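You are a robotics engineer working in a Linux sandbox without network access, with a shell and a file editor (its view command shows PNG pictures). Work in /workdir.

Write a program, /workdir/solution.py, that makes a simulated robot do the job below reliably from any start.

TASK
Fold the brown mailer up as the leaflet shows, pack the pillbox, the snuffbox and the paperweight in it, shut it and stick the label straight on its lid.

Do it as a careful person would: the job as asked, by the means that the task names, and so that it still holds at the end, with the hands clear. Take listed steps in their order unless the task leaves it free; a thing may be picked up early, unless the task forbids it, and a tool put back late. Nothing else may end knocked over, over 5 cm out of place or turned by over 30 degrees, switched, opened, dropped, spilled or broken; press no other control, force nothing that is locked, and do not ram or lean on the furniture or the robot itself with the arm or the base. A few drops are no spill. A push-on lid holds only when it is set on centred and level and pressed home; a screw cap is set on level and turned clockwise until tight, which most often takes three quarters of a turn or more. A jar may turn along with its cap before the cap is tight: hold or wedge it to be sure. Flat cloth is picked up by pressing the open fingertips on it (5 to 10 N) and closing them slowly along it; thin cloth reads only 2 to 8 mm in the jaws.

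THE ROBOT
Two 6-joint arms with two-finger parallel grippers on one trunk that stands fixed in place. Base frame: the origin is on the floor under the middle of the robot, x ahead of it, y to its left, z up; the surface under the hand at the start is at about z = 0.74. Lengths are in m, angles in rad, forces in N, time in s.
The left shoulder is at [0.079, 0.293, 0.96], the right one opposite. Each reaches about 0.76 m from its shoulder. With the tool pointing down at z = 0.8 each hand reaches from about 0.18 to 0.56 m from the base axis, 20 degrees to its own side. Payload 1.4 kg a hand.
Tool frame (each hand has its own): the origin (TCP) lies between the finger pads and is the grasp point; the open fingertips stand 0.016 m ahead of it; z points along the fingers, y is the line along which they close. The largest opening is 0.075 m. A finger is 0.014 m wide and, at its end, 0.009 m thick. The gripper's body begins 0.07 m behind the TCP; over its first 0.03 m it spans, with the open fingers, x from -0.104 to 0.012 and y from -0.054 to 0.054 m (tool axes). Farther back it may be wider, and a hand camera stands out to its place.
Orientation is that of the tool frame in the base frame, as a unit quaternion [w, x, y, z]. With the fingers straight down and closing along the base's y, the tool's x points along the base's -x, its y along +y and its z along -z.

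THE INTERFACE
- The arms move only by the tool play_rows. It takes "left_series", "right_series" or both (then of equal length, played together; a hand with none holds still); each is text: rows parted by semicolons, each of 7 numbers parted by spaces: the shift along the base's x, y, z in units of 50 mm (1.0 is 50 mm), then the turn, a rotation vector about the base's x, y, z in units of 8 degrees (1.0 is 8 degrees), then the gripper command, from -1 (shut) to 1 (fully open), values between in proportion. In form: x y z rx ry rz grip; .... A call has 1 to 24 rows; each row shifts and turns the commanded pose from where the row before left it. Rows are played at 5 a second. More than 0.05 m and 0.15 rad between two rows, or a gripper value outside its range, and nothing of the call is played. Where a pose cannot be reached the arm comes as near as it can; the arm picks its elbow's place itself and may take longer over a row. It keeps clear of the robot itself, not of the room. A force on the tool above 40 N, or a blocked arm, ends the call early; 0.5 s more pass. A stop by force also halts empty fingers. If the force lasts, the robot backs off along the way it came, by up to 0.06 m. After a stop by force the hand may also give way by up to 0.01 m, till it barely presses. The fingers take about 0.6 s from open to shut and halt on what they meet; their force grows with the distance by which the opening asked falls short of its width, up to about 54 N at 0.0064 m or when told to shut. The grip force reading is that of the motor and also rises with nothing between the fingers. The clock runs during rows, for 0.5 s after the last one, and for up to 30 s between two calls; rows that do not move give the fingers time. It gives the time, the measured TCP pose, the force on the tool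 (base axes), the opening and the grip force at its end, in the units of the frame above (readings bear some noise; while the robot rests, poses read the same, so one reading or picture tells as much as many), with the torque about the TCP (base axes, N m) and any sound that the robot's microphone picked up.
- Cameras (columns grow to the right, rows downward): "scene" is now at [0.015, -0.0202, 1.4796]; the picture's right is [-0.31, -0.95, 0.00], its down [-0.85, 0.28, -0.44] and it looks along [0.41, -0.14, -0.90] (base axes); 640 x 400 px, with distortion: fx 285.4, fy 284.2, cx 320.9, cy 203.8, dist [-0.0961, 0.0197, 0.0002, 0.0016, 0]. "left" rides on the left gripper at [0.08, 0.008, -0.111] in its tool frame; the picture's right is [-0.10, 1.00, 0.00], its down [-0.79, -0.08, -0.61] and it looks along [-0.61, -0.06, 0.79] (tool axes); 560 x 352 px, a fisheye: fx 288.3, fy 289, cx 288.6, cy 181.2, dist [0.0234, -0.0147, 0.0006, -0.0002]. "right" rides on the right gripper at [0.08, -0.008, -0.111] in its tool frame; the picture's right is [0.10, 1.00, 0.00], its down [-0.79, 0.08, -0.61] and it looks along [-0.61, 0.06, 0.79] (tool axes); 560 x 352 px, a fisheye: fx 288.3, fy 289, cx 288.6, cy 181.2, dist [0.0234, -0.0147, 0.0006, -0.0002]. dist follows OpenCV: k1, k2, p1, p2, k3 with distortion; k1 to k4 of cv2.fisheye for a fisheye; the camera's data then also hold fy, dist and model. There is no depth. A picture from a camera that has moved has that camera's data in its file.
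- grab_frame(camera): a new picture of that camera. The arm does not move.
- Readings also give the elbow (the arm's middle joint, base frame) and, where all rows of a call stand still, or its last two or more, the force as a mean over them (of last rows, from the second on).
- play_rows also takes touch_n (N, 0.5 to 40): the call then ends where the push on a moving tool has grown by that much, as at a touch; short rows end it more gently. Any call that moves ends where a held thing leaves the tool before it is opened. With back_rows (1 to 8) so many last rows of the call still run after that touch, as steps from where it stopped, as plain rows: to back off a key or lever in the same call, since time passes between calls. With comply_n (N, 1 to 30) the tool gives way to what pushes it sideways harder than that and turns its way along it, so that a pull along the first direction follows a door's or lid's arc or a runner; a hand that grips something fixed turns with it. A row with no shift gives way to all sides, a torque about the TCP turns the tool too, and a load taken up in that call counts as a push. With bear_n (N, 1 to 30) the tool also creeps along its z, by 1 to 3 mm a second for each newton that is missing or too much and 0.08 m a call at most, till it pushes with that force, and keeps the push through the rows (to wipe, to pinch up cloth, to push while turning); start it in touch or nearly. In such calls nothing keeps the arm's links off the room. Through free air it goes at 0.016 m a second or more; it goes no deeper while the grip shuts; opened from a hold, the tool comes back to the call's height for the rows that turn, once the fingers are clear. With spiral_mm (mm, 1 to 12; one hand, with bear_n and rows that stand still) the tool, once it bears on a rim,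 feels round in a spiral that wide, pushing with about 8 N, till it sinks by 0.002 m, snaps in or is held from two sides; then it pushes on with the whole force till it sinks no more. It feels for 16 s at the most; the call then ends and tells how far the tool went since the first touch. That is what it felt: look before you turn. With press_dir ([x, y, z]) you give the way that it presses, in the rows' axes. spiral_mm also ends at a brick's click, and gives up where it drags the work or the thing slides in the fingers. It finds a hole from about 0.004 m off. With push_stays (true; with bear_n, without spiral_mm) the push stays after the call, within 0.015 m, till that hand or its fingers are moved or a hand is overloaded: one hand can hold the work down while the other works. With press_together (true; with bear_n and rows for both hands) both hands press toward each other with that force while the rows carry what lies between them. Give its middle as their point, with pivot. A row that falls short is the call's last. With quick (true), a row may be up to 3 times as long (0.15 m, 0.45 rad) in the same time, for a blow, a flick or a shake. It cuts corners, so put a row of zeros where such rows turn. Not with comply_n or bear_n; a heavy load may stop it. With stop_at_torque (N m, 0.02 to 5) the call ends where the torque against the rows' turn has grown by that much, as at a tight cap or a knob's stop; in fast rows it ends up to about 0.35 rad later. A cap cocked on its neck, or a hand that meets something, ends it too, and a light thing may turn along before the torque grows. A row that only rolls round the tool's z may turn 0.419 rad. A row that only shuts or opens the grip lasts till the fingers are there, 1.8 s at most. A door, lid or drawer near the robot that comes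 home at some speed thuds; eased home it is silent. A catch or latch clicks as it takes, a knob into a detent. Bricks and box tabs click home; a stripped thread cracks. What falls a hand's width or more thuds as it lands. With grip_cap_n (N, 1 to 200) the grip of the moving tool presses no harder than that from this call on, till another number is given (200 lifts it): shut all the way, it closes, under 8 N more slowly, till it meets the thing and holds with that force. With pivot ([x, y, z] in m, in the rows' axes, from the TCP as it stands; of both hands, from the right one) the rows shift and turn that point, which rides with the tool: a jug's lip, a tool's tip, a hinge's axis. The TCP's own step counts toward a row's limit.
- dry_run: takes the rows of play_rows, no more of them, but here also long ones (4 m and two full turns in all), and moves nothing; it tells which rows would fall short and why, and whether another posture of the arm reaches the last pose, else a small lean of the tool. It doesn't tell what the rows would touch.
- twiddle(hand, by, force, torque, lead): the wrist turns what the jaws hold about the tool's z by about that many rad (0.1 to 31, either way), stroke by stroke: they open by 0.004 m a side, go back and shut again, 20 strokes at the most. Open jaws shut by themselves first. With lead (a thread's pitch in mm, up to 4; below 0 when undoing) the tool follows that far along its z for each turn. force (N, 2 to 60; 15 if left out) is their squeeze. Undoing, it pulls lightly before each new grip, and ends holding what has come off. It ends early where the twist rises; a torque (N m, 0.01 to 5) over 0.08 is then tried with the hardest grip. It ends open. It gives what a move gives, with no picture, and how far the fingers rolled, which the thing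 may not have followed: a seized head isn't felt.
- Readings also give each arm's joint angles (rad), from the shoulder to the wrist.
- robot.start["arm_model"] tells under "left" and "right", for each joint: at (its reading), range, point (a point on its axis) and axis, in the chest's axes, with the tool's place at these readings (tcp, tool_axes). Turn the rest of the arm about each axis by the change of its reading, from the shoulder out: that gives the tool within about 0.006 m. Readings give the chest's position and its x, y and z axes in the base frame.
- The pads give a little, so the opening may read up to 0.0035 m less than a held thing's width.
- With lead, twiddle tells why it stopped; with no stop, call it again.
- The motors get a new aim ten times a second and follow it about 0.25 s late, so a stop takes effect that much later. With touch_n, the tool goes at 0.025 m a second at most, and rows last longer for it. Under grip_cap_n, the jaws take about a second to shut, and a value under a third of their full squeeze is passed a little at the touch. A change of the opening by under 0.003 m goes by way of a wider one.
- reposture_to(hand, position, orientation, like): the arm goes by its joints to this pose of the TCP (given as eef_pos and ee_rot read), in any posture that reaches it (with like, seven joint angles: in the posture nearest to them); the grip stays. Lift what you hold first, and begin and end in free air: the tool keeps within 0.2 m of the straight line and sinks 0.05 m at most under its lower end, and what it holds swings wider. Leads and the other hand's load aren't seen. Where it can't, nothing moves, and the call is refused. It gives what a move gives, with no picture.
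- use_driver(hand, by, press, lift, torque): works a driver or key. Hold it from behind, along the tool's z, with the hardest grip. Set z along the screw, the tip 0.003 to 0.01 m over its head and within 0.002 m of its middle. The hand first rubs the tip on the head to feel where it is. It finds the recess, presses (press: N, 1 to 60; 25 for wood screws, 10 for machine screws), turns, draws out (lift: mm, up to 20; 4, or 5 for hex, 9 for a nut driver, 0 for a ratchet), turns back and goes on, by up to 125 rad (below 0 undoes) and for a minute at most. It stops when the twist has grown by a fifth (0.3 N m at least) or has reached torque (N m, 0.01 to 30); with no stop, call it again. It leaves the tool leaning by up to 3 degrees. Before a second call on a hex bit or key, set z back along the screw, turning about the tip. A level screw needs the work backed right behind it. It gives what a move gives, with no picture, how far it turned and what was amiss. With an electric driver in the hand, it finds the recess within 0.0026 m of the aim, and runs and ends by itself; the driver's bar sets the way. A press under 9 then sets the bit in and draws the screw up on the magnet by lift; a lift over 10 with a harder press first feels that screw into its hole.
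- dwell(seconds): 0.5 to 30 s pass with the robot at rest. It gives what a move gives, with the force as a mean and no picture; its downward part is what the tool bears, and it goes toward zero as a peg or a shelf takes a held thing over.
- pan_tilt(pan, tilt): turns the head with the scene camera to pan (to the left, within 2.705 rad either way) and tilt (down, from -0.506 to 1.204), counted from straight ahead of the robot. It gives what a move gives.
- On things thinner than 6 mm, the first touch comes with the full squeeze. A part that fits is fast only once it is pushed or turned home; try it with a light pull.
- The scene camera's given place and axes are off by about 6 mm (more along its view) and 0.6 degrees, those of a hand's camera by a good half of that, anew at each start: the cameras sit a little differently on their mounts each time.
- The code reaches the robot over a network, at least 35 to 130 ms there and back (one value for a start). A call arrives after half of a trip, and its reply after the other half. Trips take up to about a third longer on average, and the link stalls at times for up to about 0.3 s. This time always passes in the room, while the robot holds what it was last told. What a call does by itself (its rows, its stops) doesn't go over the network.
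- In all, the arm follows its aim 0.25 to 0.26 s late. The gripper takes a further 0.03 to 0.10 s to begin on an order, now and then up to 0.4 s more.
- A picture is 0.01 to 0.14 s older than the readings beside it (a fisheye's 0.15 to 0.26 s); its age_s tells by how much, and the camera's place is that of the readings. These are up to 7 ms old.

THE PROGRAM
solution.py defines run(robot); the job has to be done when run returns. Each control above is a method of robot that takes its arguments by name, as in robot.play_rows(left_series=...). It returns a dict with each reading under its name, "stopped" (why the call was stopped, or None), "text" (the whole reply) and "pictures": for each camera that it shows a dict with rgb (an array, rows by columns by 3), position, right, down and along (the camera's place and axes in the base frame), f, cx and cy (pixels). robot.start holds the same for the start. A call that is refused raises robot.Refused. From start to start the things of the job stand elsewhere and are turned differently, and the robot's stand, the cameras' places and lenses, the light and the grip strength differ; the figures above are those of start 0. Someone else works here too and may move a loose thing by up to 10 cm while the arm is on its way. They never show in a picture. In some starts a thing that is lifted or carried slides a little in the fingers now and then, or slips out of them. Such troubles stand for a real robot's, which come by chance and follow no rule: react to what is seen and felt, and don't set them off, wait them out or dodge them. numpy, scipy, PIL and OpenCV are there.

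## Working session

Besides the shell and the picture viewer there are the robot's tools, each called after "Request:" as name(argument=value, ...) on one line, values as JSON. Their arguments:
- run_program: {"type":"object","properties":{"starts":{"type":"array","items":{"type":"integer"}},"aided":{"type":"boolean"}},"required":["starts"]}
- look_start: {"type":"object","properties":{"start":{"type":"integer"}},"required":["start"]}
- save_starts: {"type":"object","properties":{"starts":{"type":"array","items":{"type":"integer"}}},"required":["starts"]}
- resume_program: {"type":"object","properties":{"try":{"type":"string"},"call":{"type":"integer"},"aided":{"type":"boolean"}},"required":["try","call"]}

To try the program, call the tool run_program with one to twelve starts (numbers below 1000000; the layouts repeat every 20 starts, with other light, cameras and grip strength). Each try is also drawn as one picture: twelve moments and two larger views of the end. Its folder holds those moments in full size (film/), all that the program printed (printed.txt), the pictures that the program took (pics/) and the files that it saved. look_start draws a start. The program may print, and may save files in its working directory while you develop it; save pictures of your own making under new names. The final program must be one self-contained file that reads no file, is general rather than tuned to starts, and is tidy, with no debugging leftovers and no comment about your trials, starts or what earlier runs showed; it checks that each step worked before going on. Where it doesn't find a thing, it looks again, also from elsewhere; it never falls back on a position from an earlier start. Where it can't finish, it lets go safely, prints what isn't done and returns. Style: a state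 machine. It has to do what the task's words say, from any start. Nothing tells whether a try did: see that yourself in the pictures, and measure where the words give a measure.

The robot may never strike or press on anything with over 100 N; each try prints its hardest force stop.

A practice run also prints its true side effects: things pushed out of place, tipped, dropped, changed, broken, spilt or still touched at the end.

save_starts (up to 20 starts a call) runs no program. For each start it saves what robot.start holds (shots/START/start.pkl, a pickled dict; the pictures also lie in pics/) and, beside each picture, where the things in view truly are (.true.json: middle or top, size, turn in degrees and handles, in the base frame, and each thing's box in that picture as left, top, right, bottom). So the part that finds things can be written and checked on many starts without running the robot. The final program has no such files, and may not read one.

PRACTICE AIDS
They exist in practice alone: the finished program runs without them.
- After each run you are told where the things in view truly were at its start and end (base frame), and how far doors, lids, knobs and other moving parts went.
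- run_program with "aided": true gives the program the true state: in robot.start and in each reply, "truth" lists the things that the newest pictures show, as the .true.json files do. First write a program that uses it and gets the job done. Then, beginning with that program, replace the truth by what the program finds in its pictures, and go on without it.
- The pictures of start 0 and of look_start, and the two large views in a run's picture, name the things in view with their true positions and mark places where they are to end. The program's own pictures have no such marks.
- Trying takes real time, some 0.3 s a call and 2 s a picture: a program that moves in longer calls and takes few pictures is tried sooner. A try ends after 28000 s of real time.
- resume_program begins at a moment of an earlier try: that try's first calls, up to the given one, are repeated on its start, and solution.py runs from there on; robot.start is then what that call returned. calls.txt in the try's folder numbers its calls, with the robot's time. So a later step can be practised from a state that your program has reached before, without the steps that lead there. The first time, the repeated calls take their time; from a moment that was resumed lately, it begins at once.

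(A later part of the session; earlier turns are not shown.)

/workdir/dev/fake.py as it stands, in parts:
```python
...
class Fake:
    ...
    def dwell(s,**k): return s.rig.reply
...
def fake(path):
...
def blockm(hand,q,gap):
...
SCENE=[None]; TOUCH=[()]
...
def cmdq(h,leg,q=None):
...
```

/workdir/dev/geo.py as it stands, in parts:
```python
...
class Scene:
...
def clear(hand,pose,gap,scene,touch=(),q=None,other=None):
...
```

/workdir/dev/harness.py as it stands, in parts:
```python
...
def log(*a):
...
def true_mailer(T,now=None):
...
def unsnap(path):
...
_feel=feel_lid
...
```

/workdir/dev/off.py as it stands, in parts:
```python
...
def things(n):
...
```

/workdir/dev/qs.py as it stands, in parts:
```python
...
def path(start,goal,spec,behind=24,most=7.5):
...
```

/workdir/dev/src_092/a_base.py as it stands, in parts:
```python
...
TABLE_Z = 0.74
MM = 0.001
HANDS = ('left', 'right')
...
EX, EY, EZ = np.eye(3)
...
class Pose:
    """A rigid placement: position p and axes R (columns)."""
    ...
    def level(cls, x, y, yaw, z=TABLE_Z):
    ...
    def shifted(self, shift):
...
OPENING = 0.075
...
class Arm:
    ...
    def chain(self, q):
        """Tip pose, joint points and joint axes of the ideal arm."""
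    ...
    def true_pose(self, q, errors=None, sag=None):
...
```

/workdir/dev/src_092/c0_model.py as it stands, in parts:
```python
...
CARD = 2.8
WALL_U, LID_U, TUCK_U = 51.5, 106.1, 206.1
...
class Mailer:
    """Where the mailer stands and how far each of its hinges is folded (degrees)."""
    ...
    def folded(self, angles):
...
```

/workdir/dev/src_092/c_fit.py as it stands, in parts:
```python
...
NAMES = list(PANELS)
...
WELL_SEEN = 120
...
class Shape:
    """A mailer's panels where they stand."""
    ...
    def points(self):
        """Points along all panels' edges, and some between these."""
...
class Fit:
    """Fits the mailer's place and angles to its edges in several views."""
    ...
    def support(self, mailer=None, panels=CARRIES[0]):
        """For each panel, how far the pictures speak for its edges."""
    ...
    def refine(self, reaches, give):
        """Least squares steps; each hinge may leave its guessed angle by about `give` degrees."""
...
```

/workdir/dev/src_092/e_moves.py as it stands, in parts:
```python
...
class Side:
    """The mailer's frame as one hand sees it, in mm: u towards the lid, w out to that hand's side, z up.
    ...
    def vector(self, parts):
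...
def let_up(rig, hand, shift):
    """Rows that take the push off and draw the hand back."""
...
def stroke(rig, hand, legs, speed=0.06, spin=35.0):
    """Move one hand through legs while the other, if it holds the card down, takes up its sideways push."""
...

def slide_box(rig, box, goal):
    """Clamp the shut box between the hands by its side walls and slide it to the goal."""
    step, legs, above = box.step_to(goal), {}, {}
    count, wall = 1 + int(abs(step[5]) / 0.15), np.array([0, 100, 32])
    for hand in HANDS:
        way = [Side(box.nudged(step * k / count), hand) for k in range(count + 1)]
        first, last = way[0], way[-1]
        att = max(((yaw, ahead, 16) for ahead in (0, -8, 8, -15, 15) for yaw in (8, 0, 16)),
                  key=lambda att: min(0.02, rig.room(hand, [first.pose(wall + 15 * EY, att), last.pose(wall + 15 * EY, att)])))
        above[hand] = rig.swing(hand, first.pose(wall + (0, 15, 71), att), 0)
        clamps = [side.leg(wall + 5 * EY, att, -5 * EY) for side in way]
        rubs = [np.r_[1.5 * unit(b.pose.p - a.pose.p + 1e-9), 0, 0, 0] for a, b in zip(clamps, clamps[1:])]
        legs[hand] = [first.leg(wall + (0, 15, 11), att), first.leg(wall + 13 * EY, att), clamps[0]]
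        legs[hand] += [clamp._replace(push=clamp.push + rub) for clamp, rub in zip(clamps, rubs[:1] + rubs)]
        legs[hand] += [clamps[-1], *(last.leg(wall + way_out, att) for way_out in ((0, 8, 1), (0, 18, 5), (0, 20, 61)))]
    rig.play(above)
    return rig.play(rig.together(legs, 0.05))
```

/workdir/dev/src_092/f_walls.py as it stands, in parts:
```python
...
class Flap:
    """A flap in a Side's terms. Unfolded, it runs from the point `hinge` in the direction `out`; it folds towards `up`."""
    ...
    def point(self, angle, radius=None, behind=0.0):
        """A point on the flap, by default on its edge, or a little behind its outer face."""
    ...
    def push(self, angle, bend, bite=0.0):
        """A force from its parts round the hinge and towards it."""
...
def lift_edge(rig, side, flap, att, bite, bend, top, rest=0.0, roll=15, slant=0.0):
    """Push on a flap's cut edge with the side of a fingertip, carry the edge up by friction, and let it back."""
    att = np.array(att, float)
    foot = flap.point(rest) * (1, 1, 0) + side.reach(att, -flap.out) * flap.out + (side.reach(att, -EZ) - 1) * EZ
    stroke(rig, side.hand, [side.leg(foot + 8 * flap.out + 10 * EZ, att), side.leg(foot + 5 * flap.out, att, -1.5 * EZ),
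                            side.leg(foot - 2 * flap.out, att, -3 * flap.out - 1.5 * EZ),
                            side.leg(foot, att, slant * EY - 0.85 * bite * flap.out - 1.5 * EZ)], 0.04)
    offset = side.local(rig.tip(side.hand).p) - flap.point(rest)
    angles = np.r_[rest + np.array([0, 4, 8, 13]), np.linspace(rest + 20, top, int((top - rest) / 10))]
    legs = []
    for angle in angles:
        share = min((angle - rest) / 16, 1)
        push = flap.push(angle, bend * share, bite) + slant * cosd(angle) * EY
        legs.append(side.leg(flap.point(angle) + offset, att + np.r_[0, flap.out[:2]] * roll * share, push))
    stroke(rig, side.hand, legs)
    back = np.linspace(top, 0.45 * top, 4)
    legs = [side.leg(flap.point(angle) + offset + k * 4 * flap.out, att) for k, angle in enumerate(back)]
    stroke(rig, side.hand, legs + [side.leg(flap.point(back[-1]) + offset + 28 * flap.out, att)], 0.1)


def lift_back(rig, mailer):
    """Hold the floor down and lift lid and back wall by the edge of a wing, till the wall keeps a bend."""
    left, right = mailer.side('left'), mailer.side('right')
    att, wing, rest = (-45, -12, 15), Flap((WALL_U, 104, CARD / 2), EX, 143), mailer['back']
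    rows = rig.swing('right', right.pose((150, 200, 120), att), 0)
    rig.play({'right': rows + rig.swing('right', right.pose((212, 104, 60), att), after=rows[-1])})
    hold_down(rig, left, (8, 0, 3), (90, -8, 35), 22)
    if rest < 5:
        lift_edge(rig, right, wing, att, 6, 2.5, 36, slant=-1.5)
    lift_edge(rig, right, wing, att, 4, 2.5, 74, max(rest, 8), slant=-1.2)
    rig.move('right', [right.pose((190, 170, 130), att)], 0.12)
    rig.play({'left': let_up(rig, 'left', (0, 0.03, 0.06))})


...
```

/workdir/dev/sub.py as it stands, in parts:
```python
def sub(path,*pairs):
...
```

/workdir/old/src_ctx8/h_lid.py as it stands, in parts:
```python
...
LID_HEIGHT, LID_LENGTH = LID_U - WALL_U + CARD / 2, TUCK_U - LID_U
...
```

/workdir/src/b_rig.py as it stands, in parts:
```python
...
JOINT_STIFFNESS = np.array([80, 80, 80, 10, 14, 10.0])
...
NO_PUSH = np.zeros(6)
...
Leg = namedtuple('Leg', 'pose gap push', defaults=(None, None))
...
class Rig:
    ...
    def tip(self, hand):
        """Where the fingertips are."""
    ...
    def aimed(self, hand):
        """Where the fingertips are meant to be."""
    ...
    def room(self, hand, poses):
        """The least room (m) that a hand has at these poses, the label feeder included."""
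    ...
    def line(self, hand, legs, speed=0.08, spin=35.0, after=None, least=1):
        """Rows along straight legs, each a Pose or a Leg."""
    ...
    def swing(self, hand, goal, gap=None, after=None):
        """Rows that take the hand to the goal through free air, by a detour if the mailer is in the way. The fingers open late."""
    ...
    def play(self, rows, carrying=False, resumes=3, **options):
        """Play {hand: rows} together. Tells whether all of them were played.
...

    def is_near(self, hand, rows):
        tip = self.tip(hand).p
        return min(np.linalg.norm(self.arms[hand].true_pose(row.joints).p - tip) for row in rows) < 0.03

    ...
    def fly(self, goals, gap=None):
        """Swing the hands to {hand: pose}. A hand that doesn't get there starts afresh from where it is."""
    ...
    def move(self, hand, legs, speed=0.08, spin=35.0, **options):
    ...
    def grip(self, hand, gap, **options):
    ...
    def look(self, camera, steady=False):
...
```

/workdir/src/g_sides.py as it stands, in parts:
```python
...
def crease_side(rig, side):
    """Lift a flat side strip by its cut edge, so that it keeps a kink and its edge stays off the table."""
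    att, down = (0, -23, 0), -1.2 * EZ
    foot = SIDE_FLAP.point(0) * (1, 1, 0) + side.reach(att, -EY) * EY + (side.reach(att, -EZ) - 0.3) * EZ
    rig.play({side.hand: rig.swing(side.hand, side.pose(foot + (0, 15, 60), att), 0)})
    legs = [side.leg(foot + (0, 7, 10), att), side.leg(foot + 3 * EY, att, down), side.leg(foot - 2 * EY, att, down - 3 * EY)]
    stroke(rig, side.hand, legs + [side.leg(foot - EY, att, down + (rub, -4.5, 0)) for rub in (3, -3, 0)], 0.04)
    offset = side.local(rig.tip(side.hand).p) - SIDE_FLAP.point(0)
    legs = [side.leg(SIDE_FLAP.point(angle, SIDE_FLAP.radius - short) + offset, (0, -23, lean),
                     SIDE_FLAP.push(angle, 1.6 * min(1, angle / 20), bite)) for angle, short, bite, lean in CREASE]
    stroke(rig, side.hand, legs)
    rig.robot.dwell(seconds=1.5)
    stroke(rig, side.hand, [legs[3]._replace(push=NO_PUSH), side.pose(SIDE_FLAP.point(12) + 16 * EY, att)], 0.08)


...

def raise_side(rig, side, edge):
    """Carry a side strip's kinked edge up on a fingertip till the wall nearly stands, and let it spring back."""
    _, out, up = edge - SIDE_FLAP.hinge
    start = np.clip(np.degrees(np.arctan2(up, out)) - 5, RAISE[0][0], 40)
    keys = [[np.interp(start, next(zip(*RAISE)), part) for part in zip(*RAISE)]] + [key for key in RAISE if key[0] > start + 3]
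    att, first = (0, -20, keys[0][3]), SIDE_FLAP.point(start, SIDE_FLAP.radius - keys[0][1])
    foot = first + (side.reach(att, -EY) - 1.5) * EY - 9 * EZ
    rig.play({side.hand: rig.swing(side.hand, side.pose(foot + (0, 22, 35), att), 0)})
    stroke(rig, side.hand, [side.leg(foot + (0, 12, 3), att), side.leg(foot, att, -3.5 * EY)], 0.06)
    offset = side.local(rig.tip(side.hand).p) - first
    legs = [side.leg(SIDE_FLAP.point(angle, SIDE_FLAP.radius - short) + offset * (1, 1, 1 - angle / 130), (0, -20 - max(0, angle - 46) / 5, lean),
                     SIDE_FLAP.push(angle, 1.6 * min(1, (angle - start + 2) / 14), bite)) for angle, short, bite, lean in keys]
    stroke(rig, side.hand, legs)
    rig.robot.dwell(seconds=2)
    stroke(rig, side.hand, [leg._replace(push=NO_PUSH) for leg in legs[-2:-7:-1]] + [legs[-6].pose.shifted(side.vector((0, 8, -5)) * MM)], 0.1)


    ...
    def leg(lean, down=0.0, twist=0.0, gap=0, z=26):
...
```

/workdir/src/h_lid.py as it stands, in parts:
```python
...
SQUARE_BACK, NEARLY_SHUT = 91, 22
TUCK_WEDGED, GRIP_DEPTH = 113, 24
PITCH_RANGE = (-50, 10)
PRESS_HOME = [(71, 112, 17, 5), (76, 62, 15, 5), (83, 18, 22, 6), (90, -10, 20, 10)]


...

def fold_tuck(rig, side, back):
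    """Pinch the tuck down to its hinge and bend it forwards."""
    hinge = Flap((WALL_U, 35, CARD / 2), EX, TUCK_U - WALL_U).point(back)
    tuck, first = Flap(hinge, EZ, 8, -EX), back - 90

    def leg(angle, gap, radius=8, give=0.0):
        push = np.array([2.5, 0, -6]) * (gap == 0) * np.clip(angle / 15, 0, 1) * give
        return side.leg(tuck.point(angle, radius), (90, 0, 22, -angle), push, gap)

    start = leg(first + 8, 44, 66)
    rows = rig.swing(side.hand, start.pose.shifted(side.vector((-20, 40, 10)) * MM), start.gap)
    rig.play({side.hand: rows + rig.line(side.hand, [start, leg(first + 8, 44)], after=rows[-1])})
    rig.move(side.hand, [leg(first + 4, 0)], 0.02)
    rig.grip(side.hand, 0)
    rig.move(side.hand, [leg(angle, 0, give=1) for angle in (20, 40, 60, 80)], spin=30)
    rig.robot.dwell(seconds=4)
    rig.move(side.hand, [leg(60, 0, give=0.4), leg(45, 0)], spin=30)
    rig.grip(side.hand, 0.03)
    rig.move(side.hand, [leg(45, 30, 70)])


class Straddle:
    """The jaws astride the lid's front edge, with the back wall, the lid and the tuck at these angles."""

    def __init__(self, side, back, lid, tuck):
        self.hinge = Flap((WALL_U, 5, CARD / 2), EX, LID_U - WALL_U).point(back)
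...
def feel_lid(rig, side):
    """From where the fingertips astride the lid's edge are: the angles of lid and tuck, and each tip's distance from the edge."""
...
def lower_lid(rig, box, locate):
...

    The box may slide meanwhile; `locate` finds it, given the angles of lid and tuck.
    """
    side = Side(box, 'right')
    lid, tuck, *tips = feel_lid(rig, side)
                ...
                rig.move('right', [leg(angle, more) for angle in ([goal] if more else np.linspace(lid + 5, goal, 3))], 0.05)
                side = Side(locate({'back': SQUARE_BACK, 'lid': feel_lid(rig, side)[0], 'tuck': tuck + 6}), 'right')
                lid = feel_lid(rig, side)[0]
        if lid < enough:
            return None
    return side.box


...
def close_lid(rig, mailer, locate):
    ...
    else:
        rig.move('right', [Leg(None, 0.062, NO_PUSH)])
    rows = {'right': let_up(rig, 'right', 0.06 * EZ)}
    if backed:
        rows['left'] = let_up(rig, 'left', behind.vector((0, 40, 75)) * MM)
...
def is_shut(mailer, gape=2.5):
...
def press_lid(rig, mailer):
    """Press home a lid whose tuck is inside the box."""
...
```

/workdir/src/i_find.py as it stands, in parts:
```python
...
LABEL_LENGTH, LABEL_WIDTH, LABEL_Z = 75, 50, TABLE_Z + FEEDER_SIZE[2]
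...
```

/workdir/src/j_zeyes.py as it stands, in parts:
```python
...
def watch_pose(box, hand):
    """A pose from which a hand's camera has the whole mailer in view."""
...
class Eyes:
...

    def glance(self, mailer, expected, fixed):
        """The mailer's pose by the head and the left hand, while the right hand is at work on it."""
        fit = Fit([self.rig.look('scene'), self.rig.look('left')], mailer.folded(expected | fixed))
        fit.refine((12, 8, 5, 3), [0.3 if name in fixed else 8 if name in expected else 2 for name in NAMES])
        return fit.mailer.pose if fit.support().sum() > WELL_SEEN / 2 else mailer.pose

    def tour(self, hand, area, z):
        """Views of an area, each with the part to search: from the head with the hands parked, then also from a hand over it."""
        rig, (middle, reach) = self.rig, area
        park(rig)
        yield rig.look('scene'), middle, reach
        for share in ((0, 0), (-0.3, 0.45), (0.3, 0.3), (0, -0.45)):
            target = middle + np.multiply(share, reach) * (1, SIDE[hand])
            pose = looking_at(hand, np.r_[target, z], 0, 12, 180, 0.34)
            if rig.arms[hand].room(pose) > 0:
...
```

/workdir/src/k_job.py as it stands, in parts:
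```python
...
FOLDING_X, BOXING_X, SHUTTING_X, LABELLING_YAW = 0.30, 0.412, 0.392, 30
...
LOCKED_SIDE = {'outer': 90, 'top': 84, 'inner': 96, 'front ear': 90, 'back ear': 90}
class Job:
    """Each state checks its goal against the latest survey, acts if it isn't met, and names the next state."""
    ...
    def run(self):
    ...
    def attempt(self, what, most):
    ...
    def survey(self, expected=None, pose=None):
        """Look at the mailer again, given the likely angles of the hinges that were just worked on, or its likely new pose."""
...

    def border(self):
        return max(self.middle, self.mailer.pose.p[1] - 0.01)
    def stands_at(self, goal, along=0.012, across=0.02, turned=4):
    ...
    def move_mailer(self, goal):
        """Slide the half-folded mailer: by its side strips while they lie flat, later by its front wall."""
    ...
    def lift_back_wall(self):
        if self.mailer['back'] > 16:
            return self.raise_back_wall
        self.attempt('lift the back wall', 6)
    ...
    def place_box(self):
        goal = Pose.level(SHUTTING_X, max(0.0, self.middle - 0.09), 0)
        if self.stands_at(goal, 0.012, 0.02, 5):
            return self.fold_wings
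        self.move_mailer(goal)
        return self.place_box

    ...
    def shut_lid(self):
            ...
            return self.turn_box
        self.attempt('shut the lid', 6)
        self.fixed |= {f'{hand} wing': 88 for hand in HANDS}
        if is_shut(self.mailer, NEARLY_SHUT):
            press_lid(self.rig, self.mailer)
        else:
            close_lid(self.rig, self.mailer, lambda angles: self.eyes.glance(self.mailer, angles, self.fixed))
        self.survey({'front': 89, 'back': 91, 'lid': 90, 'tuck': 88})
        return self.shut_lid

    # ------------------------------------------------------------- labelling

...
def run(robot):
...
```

```bash
cd /workdir; cat > /tmp/t1.py <<'E'
exec(open('/workdir/dev/fake.py').read())
for y in (0,0.06,0.125):
  for hand,att in (('right',(-45,-12,15)),('right',(-60,-12,15)),('right',(-45,-12,25)),('right',(-30,-12,15)),('left',(-45,-12,15))):
    side=Side(Pose.level(0.303,y,2),hand); out=[]
    for ang,roll in ((0,0),(16,15),(36,15)):
        fl=Flap((WALL_U,104,1.4),EX,143); leg=side.leg(fl.point(ang)+(5,0,0),np.array(att)+(0,roll,0),fl.push(ang,2.5*min(ang/16,1),6)-1.5*EY)
        q,c=cmdq(hand,leg); lim=ARMS[hand].limits; tip,P,A=ARMS[hand].chain(q); J=np.cross(A,tip.p-P).T
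        C=J@np.diag(1/JOINT_STIFFNESS)@J.T*1000
        out.append('q%s lead%s m%d'%(np.degrees(q).round().astype(int),np.degrees(c-q).round().astype(int),np.degrees(np.minimum(c-lim[:,0],lim[:,1]-c).min())))
        if ang==16: CC=C
    print(y,hand,att,out[1],'C',CC[0].round(1),CC[1,1:].round(1),CC[2,2].round(1))
print(np.degrees(ARMS['right'].limits).T)
E
python3 /tmp/t1.py
```

```text
0 right (-45, -12, 15) q[15 63 55 62 75 58] lead[ 1  1  1  8 -2 -1] m17 C [7.6 0.3 1.1] [4.8 1.3] 3.8
0 right (-60, -12, 15) q[14 60 61 59 75 72] lead[ 1  1  1  8 -2 -1] m20 C [7.7 0.2 1.3] [4.7 1.4] 3.8
0 right (-45, -12, 25) q[12 62 60 57 65 55] lead[ 1  1  1  8 -2 -1] m23 C [ 7.  -0.1  1.1] [4.3 1.5] 4.1
0 right (-30, -12, 15) q[16 65 49 65 75 44] lead[ 1  1  1  8 -2  0] m14 C [7.5 0.3 0.8] [5.  1.2] 3.7
0 left (-45, -12, 15) q[13 58 65 57 75 60] lead[ 1  1  1  8 -2 -1] m23 C [ 7.7 -0.3  1.2] [ 4.7 -1.3] 3.6
0.06 right (-45, -12, 15) q[21 69 43 66 75 64] lead[ 2  0  1  8 -3 -1] m14 C [7.4 0.4 1.2] [5.1 1.6] 4.2
0.06 right (-60, -12, 15) q[21 65 51 62 75 79] lead[ 2  0  1  8 -3 -1] m18 C [7.5 0.3 1.5] [5.  1.7] 4.3
0.06 right (-45, -12, 25) q[18 65 53 57 65 62] lead[ 2  0  1  7 -3 -1] m23 C [7.  0.  1.4] [4.5 1.7] 4.5
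0.06 right (-30, -12, 15) q[22 73 33 71 75 50] lead[ 2  0  1  8 -3  0] m9 C [7.3 0.4 0.9] [5.2 1.4] 4.1
0.06 left (-45, -12, 15) q[ 6 56 68 57 75 53] lead[ 1  1  1  9 -2 -1] m22 C [ 7.8 -0.   1. ] [ 4.5 -1.1] 3.4
0.125 right (-45, -12, 15) q[28 88  5 83 75 71] lead[ 2  0  1  7 -3 -1] m-2 C [7.1 0.2 1.1] [5.3 1.8] 4.6
0.125 right (-60, -12, 15) q[27 77 27 72 75 86] lead[ 2  0  1  7 -3 -1] m8 C [7.3 0.2 1.5] [5.4 2. ] 4.9
0.125 right (-45, -12, 25) q[25 74 37 62 66 69] lead[ 2  0  1  7 -3 -1] m19 C [ 7.  -0.   1.5] [4.8 2. ] 5.1
0.125 right (-30, -12, 15) q[28 77 26 72 75 57] lead[ 2  0  1  7 -3  0] m8 C [7.3 0.4 1.1] [5.4 1.7] 4.4
0.125 left (-45, -12, 15) q[-2 56 68 59 75 45] lead[ 1  1  1  9 -1 -1] m20 C [7.7 0.4 0.7] [ 4.4 -0.9] 3.2
[[-148.  -88.    2.  -88.    2. -118.]
 [ 173.  118.  175.   88.  178.  118.]]
```

```bash
cd /workdir; cat > /tmp/t2.py <<'E'
import re,glob
for d in sorted(glob.glob('runs/09[123]*')):
    L=open(d+'/log.txt').read().split('\n'); out=[]
    for i,l in enumerate(L):
        m=re.match(r'\s*\d+ raise_side:8\s+(\w)\[(.*?)\] d\[(.*?)\]',l)
        if m:
            h=m.group(1).upper(); t=re.search(h+r't=(-?\d+)',l); nx=[x for x in L[i+1:i+4] if 'raise_side:12' in x]
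            o=re.search(h+r'o=(-?\d+)',nx[0]) if nx else None
            out.append('%s z%s d%s t%s->%s'%(h,m.group(2).split()[2],m.group(3).split()[2],t and t.group(1),o and o.group(1)))
    print(d[5:],' | '.join(out[:6]))
E
python3 /tmp/t2.py
```

```text
091_start80 R z11 d-2 t20->84 | L z10 d-3 t16->85
091_start81 R z15 d-2 t27->83 | L z9 d-2 t10->83
091_start82 R z9 d-3 t17->85 | L z8 d-1 t18->84
091_start83 R z9 d-2 t15->79 | L z9 d-2 t18->83
091_start84 R z8 d-1 t11->86 | L z6 d1 t19->86
091_start85 R z7 d0 t17->87 | L z12 d-2 t22->85
091_start86 R z8 d-2 t17->83 | L z8 d-1 t13->86
091_start87 R z8 d-1 t11->81 | L z7 d-1 t14->88
091_start88 R z6 d0 t12->86 | L z7 d-1 t16->85
091_start89 R z9 d-2 t22->82 | L z5 d2 t15->88
091_start90 R z8 d-2 t13->85 | L z9 d-2 t11->87
091_start92 R z10 d-3 t17->83 | L z8 d-1 t17->51 | L z49 d-1 t19->57
092_start107 R z9 d-2 t15->81 | L z4 d2 t11->88
092_start108 R z10 d-3 t17->82 | L z8 d-1 t17->84
092_start109 R z13 d-4 t21->75 | L z6 d1 t14->87
092_start112 R z10 d-3 t15->83 | L z7 d0 t14->87
092_start91 
092_start93 R z9 d-2 t17->83 | L z8 d-1 t11->86
092_start94 R z9 d-2 t16->83 | L z9 d-2 t12->86
092_start95 R z8 d-1 t15->87 | L z9 d-2 t16->85
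092_start96 R z14 d-4 t20->80 | L z8 d-1 t16->85
092_start97 R z9 d-2 t18->83 | L z7 d0 t10->84
092_start98 R z7 d0 t10->80 | L z9 d-1 t17->84
092_start99 R z10 d-3 t18->71 | L z8 d-1 t14->87
093_start120 R z10 d-3 t14->84 | L z10 d-3 t10->None | L z12 d-5 t9->None | L z10 d-3 t9->None | L z9 d-2 t9->None | L z10 d-3 t9->None
093_start121 R z8 d-2 t16->83 | L z7 d-1 t11->86
093_start122 R z8 d-1 t13->86 | L z9 d-2 t14->87
093_start123 R z7 d0 t15->85 | L z7 d-1 t11->86
093_start125 R z7 d0 t13->88 | L z8 d-1 t14->86
093_start128 R z10 d-3 t12->84 | L z8 d-2 t14->84
093_start129 
093_start131 R z8 d-1 t15->86 | L z7 d0 t10->86
093_start132 R z16 d-5 t23->67 | R z59 d-7 t23->90 | L z6 d1 t13->88
093_start133 R z10 d-3 t16->82 | L z6 d1 t15->86
093_start134 R z10 d-3 t12->83 | L z9 d-2 t14->87
093_start137 R z9 d-2 t14->84 | L z7 d0 t13->85
```

```bash
cd /workdir; cp -r src dev/src_093; cat > /tmp/e1.py <<'E'
exec(open('/workdir/dev/sub.py').read())
sub('src/f_walls.py',
('''    """Push on a flap's cut edge with the side of a fingertip, carry the edge up by friction, and let it back."""
''','''    """Push on a flap's cut edge with the side of a fingertip, carry the edge up by friction, and let it back.

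    Tells whether the edge stayed on the fingertip.
    """
'''),
('''    stroke(rig, side.hand, legs)
    back = np.linspace(top, 0.45 * top, 4)
''','''    stroke(rig, side.hand, legs)
    held = rig.is_near(side.hand, [rig.row[side.hand]], 0.022)
    back = np.linspace(top, 0.45 * top, 4)
'''),
('''28 * flap.out, att)], 0.1)
''','''28 * flap.out, att)], 0.1)
    return held
'''),
('''    att, wing, rest = (-45, -12, 15), Flap((WALL_U, 104, CARD / 2), EX, 143), mailer['back']
''','''    att = (-45, -12, np.interp(mailer.pose.p[1], (0.02, 0.14), (15, 27)))
    wing, rest = Flap((WALL_U, 104, CARD / 2), EX, 143), mailer['back']
'''),
('''    if rest < 5:
        lift_edge(rig, right, wing, att, 6, 2.5, 36, slant=-1.5)
    lift_edge(rig, right, wing, att, 4, 2.5, 74, max(rest, 8), slant=-1.2)
''','''    if rest > 5 or any(lift_edge(rig, right, wing, att, bite, 2.5, 36, slant=-1.5) for bite in (6, 7, 8)):
        lift_edge(rig, right, wing, att, 4, 2.5, 74, max(rest, 8), slant=-1.2)
'''))
sub('src/b_rig.py',
('''    def is_near(self, hand, rows):''','''    def is_near(self, hand, rows, within=0.03):'''),
('''for row in rows) < 0.03''','''for row in rows) < within'''))
sub('src/g_sides.py',
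('''def raise_side(rig, side, edge):
    """Carry a side strip's kinked edge up on a fingertip till the wall nearly stands, and let it spring back."""''',
'''def raise_side(rig, side, edge, lower):
    """Carry a side strip's kinked edge up on a fingertip till the wall nearly stands, and let it spring back.

    The fingertip meets the edge `lower` mm farther down than usual.
    """'''),
('''    rig.play({side.hand: rig.swing(side.hand, side.pose(foot + (0, 22, 35), att), 0)})
    stroke(rig, side.hand, [side.leg(foot + (0, 12, 3), att), side.leg(foot, att, -3.5 * EY)], 0.06)
''','''    foot[2] = max(foot[2] - lower, 3)
    rows = rig.swing(side.hand, side.pose(foot + (0, 22, 35), att), 0)
    rig.play({side.hand: rows + rig.line(side.hand, [side.pose(foot + (0, 12, 2), att)], 0.06, after=rows[-1])})
    foot += (rig.aimed(side.hand).p - rig.tip(side.hand).p)[2] / MM * EZ
    stroke(rig, side.hand, [side.leg(foot + 8 * EY, att), side.leg(foot, att, -3.5 * EY)], 0.06)
'''))
sub('src/k_job.py',
('''        if self.mailer['back'] > 16:
''','''        if self.mailer['back'] > 16 or self.mailer['back'] > 8 and self.mailer['lid'] > 15:
'''),
('''            raise_side(rig, side, edge)
''','''            misses = self.attempts[f'raise the {hand} wall']
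            self.attempts[f'raise the {hand} wall'] += 1
            raise_side(rig, side, edge, 2 * (misses % 3))
'''))
sub('src/h_lid.py',
('''def fold_tuck(rig, side, back):
    """Pinch the tuck down to its hinge and bend it forwards."""
    hinge = Flap((WALL_U, 35, CARD / 2), EX, TUCK_U - WALL_U).point(back)
    tuck, first = Flap(hinge, EZ, 8, -EX), back - 90

    def leg(angle, gap, radius=8, give=0.0):
        push = np.array([2.5, 0, -6]) * (gap == 0) * np.clip(angle / 15, 0, 1) * give
        return side.leg(tuck.point(angle, radius), (90, 0, 22, -angle), push, gap)

    start = leg(first + 8, 44, 66)
    rows = rig.swing(side.hand, start.pose.shifted(side.vector((-20, 40, 10)) * MM), start.gap)
    rig.play({side.hand: rows + rig.line(side.hand, [start, leg(first + 8, 44)], after=rows[-1])})
    rig.move(side.hand, [leg(first + 4, 0)], 0.02)
    rig.grip(side.hand, 0)
    rig.move(side.hand, [leg(angle, 0, give=1) for angle in (20, 40, 60, 80)], spin=30)
    rig.robot.dwell(seconds=4)
    rig.move(side.hand, [leg(60, 0, give=0.4), leg(45, 0)], spin=30)
    rig.grip(side.hand, 0.03)
    rig.move(side.hand, [leg(45, 30, 70)])
''','''def fold_tuck(rig, side, back):
    """Pinch the tuck down to its hinge and bend it forwards; then dip the lid by it, to break the lid's crease in."""
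    upright = Flap((WALL_U, 35, CARD / 2), EX, TUCK_U - WALL_U).point(back)
    lid = Flap(Flap((WALL_U, 35, CARD / 2), EX, LID_U - WALL_U).point(SQUARE_BACK), EX, LID_LENGTH)
    first = back - 90

    def leg(angle, gap, radius=8, push=(0, 0), hinge=upright):
        return side.leg(Flap(hinge, EZ, radius, -EX).point(angle), (90, 0, 22, -angle), (push[0], 0, push[1]), gap)

    def dip(dipped, angle, push):
        return leg(angle, 0, push=push, hinge=lid.point(SQUARE_BACK + dipped))

    start = leg(first + 8, 44, 66)
    rows = rig.swing(side.hand, start.pose.shifted(side.vector((-20, 40, 10)) * MM), start.gap)
    rig.play({side.hand: rows + rig.line(side.hand, [start, leg(first + 8, 44)], after=rows[-1])})
    rig.move(side.hand, [leg(first + 4, 0)], 0.02)
    rig.grip(side.hand, 0)
    rig.move(side.hand, [leg(angle, 0, push=(2.5, -6)) for angle in (20, 40, 60, 80)], spin=30)
    rig.robot.dwell(seconds=4)
    rig.move(side.hand, [dip(*key) for key in LID_DIP], 0.04, 30)
    rig.robot.dwell(seconds=2)
    rig.move(side.hand, [dip(15, 62, (0.5, -3)), leg(47, 0)], 0.04, 30)
    rig.grip(side.hand, 0.03)
    rig.move(side.hand, [leg(47, 30, 70)])
'''),
('''PITCH_RANGE = (-50, 10)
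''','''PITCH_RANGE = (-50, 10)
LID_DIP = [(8, 80, (1, -7)), (18, 80, (0, -7)), (28, 80, (0, -6))]
'''),
('''    The box may slide meanwhile; `locate` finds it, given the angles of lid and tuck.
''','''    The box may slide meanwhile; `locate` finds it, given its last pose and the angles of lid and tuck.
'''),
('''                side = Side(locate({'back': SQUARE_BACK, 'lid': feel_lid(rig, side)[0], 'tuck': tuck + 6}), 'right')
                lid = feel_lid(rig, side)[0]
        if lid < enough:
            return None
    return side.box
''','''                box = locate(side.box, lambda box: {'back': SQUARE_BACK, 'lid': feel_lid(rig, Side(box, 'right'))[0], 'tuck': tuck + 6})
                if box is None:
                    return None
                side = Side(box, 'right')
                lid = feel_lid(rig, side)[0]
        if lid < enough:
            return None
    return side.box
'''),
('''        rig.move('right', [Leg(None, 0.062, NO_PUSH)])
    rows = {'right': let_up(rig, 'right', 0.06 * EZ)}
''','''        rig.move('right', [Leg(None, OPENING, NO_PUSH)])
    hand = rig.aimed('right')
    way_up = [Leg(None, push=NO_PUSH), hand.shifted(0.008 * EZ), Leg(hand.shifted(0.025 * EZ), OPENING), hand.shifted((TABLE_Z + 0.185 - hand.p[2]) * EZ)]
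    rows = {'right': rig.line('right', way_up)}
'''))
sub('src/j_zeyes.py',
('''    def glance(self, mailer, expected, fixed):
        """The mailer's pose by the head and the left hand, while the right hand is at work on it."""
        fit = Fit([self.rig.look('scene'), self.rig.look('left')], mailer.folded(expected | fixed))
        fit.refine((12, 8, 5, 3), [0.3 if name in fixed else 8 if name in expected else 2 for name in NAMES])
        return fit.mailer.pose if fit.support().sum() > WELL_SEEN / 2 else mailer.pose
''','''    def glance(self, mailer, expected, fixed):
        """The mailer's pose by the head and the left hand while the right hand is at work on it, or None.

        It may have slid to or from the robot; `expected` gives, for a pose, the likely angles of the hinges in work.
        """
        views, fits = [self.rig.look('scene'), self.rig.look('left')], []
        for slid in (0, -12, 12, -24, -36, -48):
            pose = mailer.pose * Pose(slid * MM * EX)
            angles = expected(pose)
            fits.append(Fit(views, Mailer(pose, mailer.angles | angles | fixed)))
            fits[-1].refine((8, 5, 3, 3), [0.3 if name in fixed else 8 if name in angles else 2 for name in NAMES])
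        fit = max(fits, key=lambda fit: fit.support().sum())
        return fit.mailer.pose if fit.support().sum() > WELL_SEEN / 2 else None
'''))
sub('src/k_job.py',
('''lambda angles: self.eyes.glance(self.mailer, angles, self.fixed))''','''lambda box, angles: self.eyes.glance(Mailer(box, self.mailer.angles), angles, self.fixed))'''))
E
python3 /tmp/e1.py; cat dev/off.py; cat > /tmp/t3.py <<'E'
exec(open('/workdir/dev/vis.py').read())
import time
for p in sorted(glob.glob('/workdir/runs/093*/snap_*_glance.pkl')):
    d=unsnap(p); run=p.split('/')[3]
    sv=sorted(glob.glob(os.path.dirname(p)+'/snap_*_survey.pkl')); 
    t=true_mailer(d['truth'],d['now']); m=Mailer(*d['before']); fixed=d['fixed']
    pos,R,gap,q=d['hands']['right']
    class Rg:
        def tip(s,h): return Pose(pos,R)
        def opening(s,h): return gap
    out=[]; t0=time.process_time()
    for slid in (0,-12,12,-24,-36,-48):
        pose=m.pose*Pose(slid*MM*EX); ang=dict(d['expected'],lid=_feel(Rg(),Side(pose,'right'))[0])
        f=Fit(d['views'],Mailer(pose,m.angles|ang|fixed)); f.refine((8,5,3,3),[0.3 if n in fixed else 8 if n in ang else 2 for n in NAMES])
        out.append((f.support().sum(),(f.mailer.pose.p-m.pose.p)[0]*1000,f.mailer['lid'],f.mailer['tuck']))
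    b=max(out)
    print(run[4:],p[-15:-11],'true dx? x=%.0f lid %d tuck %d'%(t.pose.p[0]*1000,t['lid'],t['tuck']),'before %.0f'%(m.pose.p[0]*1000),'best q%d x=%.0f lid %d tuck %d'%(b[0],m.pose.p[0]*1000+b[1],b[2],b[3]),' '.join('%d:%d'%(o[0],o[1]) for o in out),'%.1fs'%(time.process_time()-t0))
print(WELL_SEEN)
E
python3 dev/build.py dev/harness.py dev/x1.py; python3 /tmp/t3.py
```

```text
# offline: load src + harness, and a start
import glob,pickle,sys
exec(''.join(open(p).read() for p in sorted(glob.glob('/workdir/src/*.py'))+['/workdir/dev/harness.py']))
CFG['log']='/tmp/log.txt'
def panel_poses(box,a): return Mailer(box,a).panel_poses()
def start(n): return pickle.load(open('/workdir/shots/%d/start.pkl'%n,'rb'))
import json
def things(n):
    d=json.load(open('/workdir/shots/%d/pics/000_scene.true.json'%n))
    if not isinstance(d,list): d=[v for v in d.values() if isinstance(v,list) and v and isinstance(v[0],dict)][0]
    return {t['name']:t for t in d}
start121 0435 true dx? x=387 lid 30 tuck 136 before 395 best q192 x=388 lid 28 tuck 136 191:-7 192:-7 96:0 192:-7 -29:-19 -157:-42 0.5s
start121 0438 true dx? x=378 lid 53 tuck 136 before 395 best q180 x=379 lid 54 tuck 136 155:-12 180:-16 10:5 179:-16 175:-16 -106:-41 0.5s
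start121 0441 true dx? x=371 lid 64 tuck 136 before 395 best q182 x=372 lid 65 tuck 135 26:-4 180:-23 -94:9 182:-23 172:-24 152:-25 0.4s
start122 0454 true dx? x=388 lid 21 tuck 140 before 401 best q213 x=392 lid 24 tuck 133 213:-9 213:-9 87:-2 212:-9 -36:-24 -133:-38 0.4s
start122 0457 true dx? x=372 lid 39 tuck 140 before 401 best q178 x=371 lid 40 tuck 139 -59:-2 160:-27 -97:15 177:-30 178:-30 159:-30 0.4s
start122 0463 true dx? x=365 lid 47 tuck 140 before 401 best q178 x=364 lid 47 tuck 135 -118:0 25:-21 -141:15 165:-36 177:-37 178:-37 0.5s
start122 0488 true dx? x=314 lid 34 tuck 131 before 315 best q212 x=313 lid 34 tuck 132 212:-1 212:-1 211:-1 -66:-12 -107:-21 -169:-46 0.5s
start122 0491 true dx? x=313 lid 54 tuck 131 before 315 best q195 x=312 lid 53 tuck 132 195:-2 195:-3 194:-2 16:-13 -91:-22 -152:-33 0.5s
start122 0495 true dx? x=313 lid 57 tuck 131 before 315 best q210 x=311 lid 57 tuck 132 209:-3 210:-3 207:-2 103:-11 -53:-23 -89:-29 0.5s
start122 0499 true dx? x=313 lid 59 tuck 131 before 315 best q214 x=312 lid 59 tuck 132 214:-2 214:-3 212:-2 113:-10 -49:-23 -82:-23 0.5s
start122 0503 true dx? x=313 lid 59 tuck 131 before 315 best q214 x=312 lid 59 tuck 132 214:-2 214:-2 213:-2 113:-10 -45:-23 -115:-28 0.5s
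start122 0507 true dx? x=313 lid 58 tuck 132 before 315 best q216 x=312 lid 58 tuck 132 216:-2 215:-2 213:-2 103:-11 -43:-23 -90:-31 0.5s
start123 0468 true dx? x=380 lid 14 tuck 138 before 399 best q228 x=379 lid 14 tuck 140 94:-13 224:-20 15:10 228:-20 226:-20 -22:-34 0.5s
start123 0471 true dx? x=362 lid 41 tuck 138 before 399 best q185 x=360 lid 41 tuck 138 -102:1 1:-19 -117:12 167:-37 181:-38 185:-38 0.5s
start123 0474 true dx? x=363 lid 47 tuck 138 before 399 best q177 x=361 lid 47 tuck 139 -118:0 6:-19 -136:13 157:-36 156:-37 177:-37 0.5s
start123 0497 true dx? x=308 lid 59 tuck 120 before 303 best q208 x=306 lid 58 tuck 125 208:3 207:3 200:3 -21:-11 -17:-14 -54:-30 0.5s
start123 0501 true dx? x=308 lid 58 tuck 120 before 303 best q210 x=307 lid 58 tuck 125 210:3 208:3 201:3 -26:-11 -23:-15 -52:-36 0.5s
start123 0505 true dx? x=308 lid 60 tuck 120 before 303 best q214 x=306 lid 59 tuck 123 211:3 214:3 203:3 -27:-14 -23:-15 -51:-30 0.5s
start123 0509 true dx? x=309 lid 61 tuck 120 before 303 best q218 x=307 lid 60 tuck 122 215:4 218:3 205:4 -23:-14 -20:-16 -87:-32 0.4s
start123 0513 true dx? x=309 lid 61 tuck 120 before 303 best q215 x=307 lid 60 tuck 122 213:4 215:4 203:4 -29:-14 -26:-15 -53:-32 0.4s
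start125 0474 true dx? x=382 lid 30 tuck 136 before 397 best q216 x=393 lid 32 tuck 129 216:-4 216:-4 185:-1 210:-4 -14:-16 -159:-44 0.4s
start125 0477 true dx? x=373 lid 55 tuck 136 before 397 best q198 x=382 lid 55 tuck 136 196:-14 198:-14 24:3 198:-14 192:-15 -128:-47 0.5s
start125 0480 true dx? x=366 lid 64 tuck 134 before 397 best q190 x=375 lid 64 tuck 134 42:-3 189:-21 -61:5 190:-21 189:-22 138:-25 0.5s
start128 0443 true dx? x=366 lid 13 tuck 137 before 391 best q220 x=361 lid 12 tuck 138 24:-2 93:-22 -4:16 219:-30 220:-30 205:-30 0.5s
start128 0449 true dx? x=366 lid 46 tuck 104 before 391 best q171 x=361 lid 45 tuck 125 -100:0 96:-20 -136:10 169:-29 171:-30 75:-35 0.5s
start128 0469 true dx? x=307 lid 32 tuck 130 before 303 best q222 x=301 lid 32 tuck 131 222:-2 217:-2 221:-2 -64:-13 -87:-22 -135:-35 0.5s
start128 0472 true dx? x=306 lid 52 tuck 129 before 303 best q200 x=300 lid 52 tuck 143 197:-3 198:-3 200:-2 30:-11 -77:-23 -108:-25 0.5s
start128 0476 true dx? x=307 lid 56 tuck 129 before 303 best q206 x=301 lid 55 tuck 135 206:-2 206:-3 206:-2 100:-9 -63:-23 -66:-23 0.4s
start128 0480 true dx? x=307 lid 56 tuck 129 before 303 best q208 x=301 lid 56 tuck 131 208:-2 208:-2 202:-2 99:-9 -44:-22 -59:-23 0.4s
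start128 0484 true dx? x=308 lid 56 tuck 129 before 303 best q211 x=301 lid 56 tuck 132 208:-2 208:-2 211:-1 95:-9 -45:-22 -57:-23 0.5s
start128 0488 true dx? x=308 lid 56 tuck 129 before 303 best q210 x=301 lid 56 tuck 131 210:-1 210:-2 207:-1 75:-10 -42:-22 -53:-22 0.5s
start131 0453 true dx? x=406 lid 32 tuck 132 before 392 best q226 x=389 lid 32 tuck 133 224:-3 226:-3 212:-2 226:-3 -33:-17 -166:-45 0.5s
start131 0456 true dx? x=397 lid 56 tuck 131 before 392 best q186 x=379 lid 56 tuck 131 185:-12 186:-12 23:7 186:-12 181:-13 -94:-39 0.5s
start131 0462 true dx? x=392 lid 67 tuck 124 before 392 best q202 x=375 lid 67 tuck 124 154:-11 192:-17 47:5 202:-17 183:-17 57:-26 0.5s
start132 0480 true dx? x=392 lid 32 tuck 134 before 397 best q212 x=393 lid 31 tuck 134 210:-3 210:-3 198:-2 212:-3 -47:-18 -172:-47 0.5s
start132 0483 true dx? x=386 lid 56 tuck 134 before 397 best q191 x=386 lid 56 tuck 134 184:-10 187:-10 33:6 191:-10 181:-11 -112:-40 0.5s
start132 0489 true dx? x=383 lid 67 tuck 127 before 397 best q185 x=384 lid 67 tuck 134 183:-12 185:-12 31:6 178:-12 182:-13 -64:-31 0.5s
start133 0447 true dx? x=389 lid 40 tuck 112 before 390 best q223 x=390 lid 41 tuck 114 223:0 222:0 221:0 -15:-13 -132:-36 -147:-44 0.5s
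start133 0453 true dx? x=404 lid 67 tuck 101 before 390 best q203 x=404 lid 66 tuck 116 194:13 117:8 203:13 -108:-13 -118:-22 -112:-51 0.5s
start134 0444 true dx? x=406 lid 32 tuck 131 before 399 best q219 x=398 lid 32 tuck 131 219:-1 217:-1 204:-1 217:-1 -44:-16 -176:-47 0.5s
start134 0447 true dx? x=402 lid 56 tuck 130 before 399 best q192 x=393 lid 56 tuck 131 189:-5 191:-6 38:8 192:-6 130:-10 -97:-39 0.4s
start134 0453 true dx? x=400 lid 67 tuck 126 before 399 best q189 x=391 lid 67 tuck 134 188:-7 189:-7 50:8 187:-8 156:-11 -90:-42 0.4s
start137 0444 true dx? x=395 lid 34 tuck 124 before 396 best q193 x=392 lid 33 tuck 124 190:-3 193:-3 189:-2 178:-3 -40:-16 -147:-52 0.4s
start137 0447 true dx? x=390 lid 60 tuck 122 before 396 best q178 x=387 lid 60 tuck 123 176:-8 178:-8 27:2 178:-8 149:-9 -154:-50 0.5s
start137 0453 true dx? x=391 lid 66 tuck 118 before 396 best q198 x=389 lid 66 tuck 118 190:-6 198:-6 60:5 197:-7 160:-9 -93:-39 0.5s
120
```

```bash
cd /workdir; cat > /tmp/e2.py <<'E'
exec(open('/workdir/dev/sub.py').read())
sub('src/j_zeyes.py',('fit.support().sum() > WELL_SEEN / 2 else None','fit.support().sum() > WELL_SEEN else None'))
sub('src/e_moves.py',
('''def slide_box(rig, box, goal):
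    """Clamp the shut box between the hands by its side walls and slide it to the goal."""''',
'''def slide_box(rig, box, goal, lean=16):
    """Clamp the box between the hands by its side walls and slide it to the goal. The hands lean outwards."""'''),
('''        att = max(((yaw, ahead, 16) for ahead in (0, -8, 8, -15, 15) for yaw in (8, 0, 16)),
                  key=lambda att: min(0.02, rig.room(hand, [first.pose(wall + 15 * EY, att), last.pose(wall + 15 * EY, att)])))
''','''        att = max(((yaw, ahead, lean) for ahead in (0, -8, 8, -15, 15, -24, 24) for yaw in (8, 0, 16, -10)),
                  key=lambda att: min(0.02, rig.room(hand, [side.pose(wall + off, att) for side in (first, last) for off in ((0, 5, 0), (0, 20, 65))])))
'''))
sub('src/k_job.py',
('''        self.fixed |= {f'{hand} wing': 88 for hand in HANDS}
        if is_shut(self.mailer, NEARLY_SHUT):
            press_lid(self.rig, self.mailer)
        else:
''','''        self.fixed |= {f'{hand} wing': 88 for hand in HANDS}
        if not self.stands_at(self.shutting_site(), 0.027, 0.045, 9):
            slide_box(self.rig, self.mailer.pose, self.shutting_site(), 32)
            self.survey(pose=self.shutting_site())
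            return self.shut_lid
        if is_shut(self.mailer, NEARLY_SHUT):
            press_lid(self.rig, self.mailer)
        else:
'''),
('''        goal = Pose.level(SHUTTING_X, max(0.0, self.middle - 0.09), 0)
        if self.stands_at(goal, 0.012, 0.02, 5):
            return self.fold_wings
        self.move_mailer(goal)
''','''        if self.stands_at(self.shutting_site(), 0.012, 0.02, 5):
            return self.fold_wings
        self.move_mailer(self.shutting_site())
'''),
('''    def border(self):''','''    def shutting_site(self):
        return Pose.level(SHUTTING_X, max(0.0, self.middle - 0.09), 0)

    def border(self):'''),
("self.attempt('shut the lid', 6)","self.attempt('shut the lid', 8)"))
E
python3 /tmp/e2.py; cat > /tmp/t4.py <<'E'
exec(open('/workdir/dev/fake.py').read())
import pickle
def mk(n):
    T=things(n); f=Fake(); f.start=start(n); job=Job(f); rig=f.rig=job.rig
    lab=Pose.level(*T['label']['centre'][:2],T['label']['yaw']+90,LABEL_Z); rig.feeder=lab*Pose((0.0453,0,-0.0375)); return rig,f
for n in (14,9):
  for (x,y,yaw),goal,lean,ang in [((.393,.01,-1),(.415,0,30),16,90),((.43,.03,8),(.415,0,30),16,90),((.36,-.02,-8),(.415,0,30),16,90),((.35,-.04,-12),(.392,0,0),32,30),((.31,-.11,-30),(.392,0,0),32,10),((.43,.05,15),(.392,0.03,0),32,45)]:
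    rig,f=mk(n); A={'front':90,'back':90,'lid':ang,'tuck':80}|{h+' '+k:v for h in HANDS for k,v in (LOCKED_SIDE|{'wing':87}).items()}
    box=Pose.level(x,y,yaw); m=Mailer(box,A); rig.card=Shape(m).points(); rig.fly({h:watch_pose(box,h) for h in HANDS},OPENING)
    G=Pose.level(*goal); SCENE[0]=None; 
    print(n,(x,y,yaw),lean,end=' ')
    out=[]; orig=rig.play
    def play(rows,**k):
        for h in rows:
            lim=rig.arms[h].limits; Q=np.array([r.joints for r in rows[h]]); mm=np.minimum(Q-lim[:,0],lim[:,1]-Q).min(0)
            sc=Scene(box,A); up=min(clear(h,rig.arms[h].true_pose(r.joints),r.gap,sc,(),r.joints)[0]['card'] for r in rows[h][:9 if out[1:] else 99:2])
            out.append('%s lim%d j%d blk%d card%d%s'%(h[0],np.degrees(mm.min()),mm.argmin()+1,min(blockm(h,r.joints,0)[0] for r in rows[h][::3]),up[0],up[1][:12]))
        return orig(rows,**k)
    rig.play=play
    try: slide_box(rig,box,G,lean); print(' | '.join(out))
    except OutOfReach as e: print(e)
E
python3 /tmp/t4.py
```

```text
14 (0.393, 0.01, -1) 16 l lim30 j4 blk113 card48tip/left out | r lim34 j4 blk98 card41tip/right to | l lim40 j4 blk67 card1tip/left out | r lim25 j4 blk101 card2tip/right ou
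14 (0.43, 0.03, 8) 16 l lim32 j4 blk125 card48tip/left out | r lim27 j4 blk148 card41tip/right to | l lim41 j4 blk68 card1tip/left out | r lim25 j4 blk161 card2tip/right ou
14 (0.36, -0.02, -8) 16 l lim29 j4 blk106 card48tip/left out | r lim36 j4 blk87 card41tip/right to | l lim39 j4 blk68 card1tip/left out | r lim25 j4 blk52 card2tip/right ou
14 (0.35, -0.04, -12) 32 l lim32 j4 blk104 card14tip/left win | r lim32 j3 blk49 card15tip/right wi | l lim44 j4 blk115 card3tip/left out | r lim26 j3 blk12 card2tip/right ou
14 (0.31, -0.11, -30) 32 l lim27 j4 blk118 card13tip/left win | r lim25 j4 blk52 card13tip/right wi | l lim29 j4 blk122 card3tip/left out | r lim21 j3 blk7 card3tip/right ou
14 (0.43, 0.05, 15) 32 l lim34 j4 blk106 card14tip/lid | r lim21 j4 blk154 card14tip/lid | l lim46 j4 blk112 card3tip/left out | r lim23 j4 blk122 card3tip/right ou
9 (0.393, 0.01, -1) 16 l lim30 j4 blk113 card48tip/left out | r lim34 j4 blk98 card41tip/right to | l lim40 j4 blk68 card1tip/left out | r lim25 j4 blk101 card2tip/right ou
9 (0.43, 0.03, 8) 16 l lim32 j4 blk126 card48tip/left out | r lim27 j4 blk148 card41tip/right to | l lim41 j4 blk68 card1tip/left out | r lim25 j4 blk161 card2tip/right ou
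9 (0.36, -0.02, -8) 16 l lim29 j4 blk106 card48tip/left out | r lim36 j4 blk87 card41tip/right to | l lim39 j4 blk68 card1tip/left out | r lim25 j4 blk52 card2tip/right ou
9 (0.35, -0.04, -12) 32 l lim32 j4 blk104 card14tip/left win | r lim32 j3 blk53 card14tip/right wi | l lim44 j4 blk115 card3tip/left out | r lim26 j3 blk14 card2tip/right ou
9 (0.31, -0.11, -30) 32 l lim27 j4 blk118 card13tip/left win | r lim26 j4 blk71 card15tip/right wi | l lim29 j4 blk122 card3tip/left out | r lim25 j4 blk-4 card2tip/right ou
9 (0.43, 0.05, 15) 32 l lim34 j4 blk106 card14tip/lid | r lim21 j4 blk155 card15tip/right wi | l lim46 j4 blk112 card3tip/left out | r lim23 j4 blk124 card3tip/right ou
```

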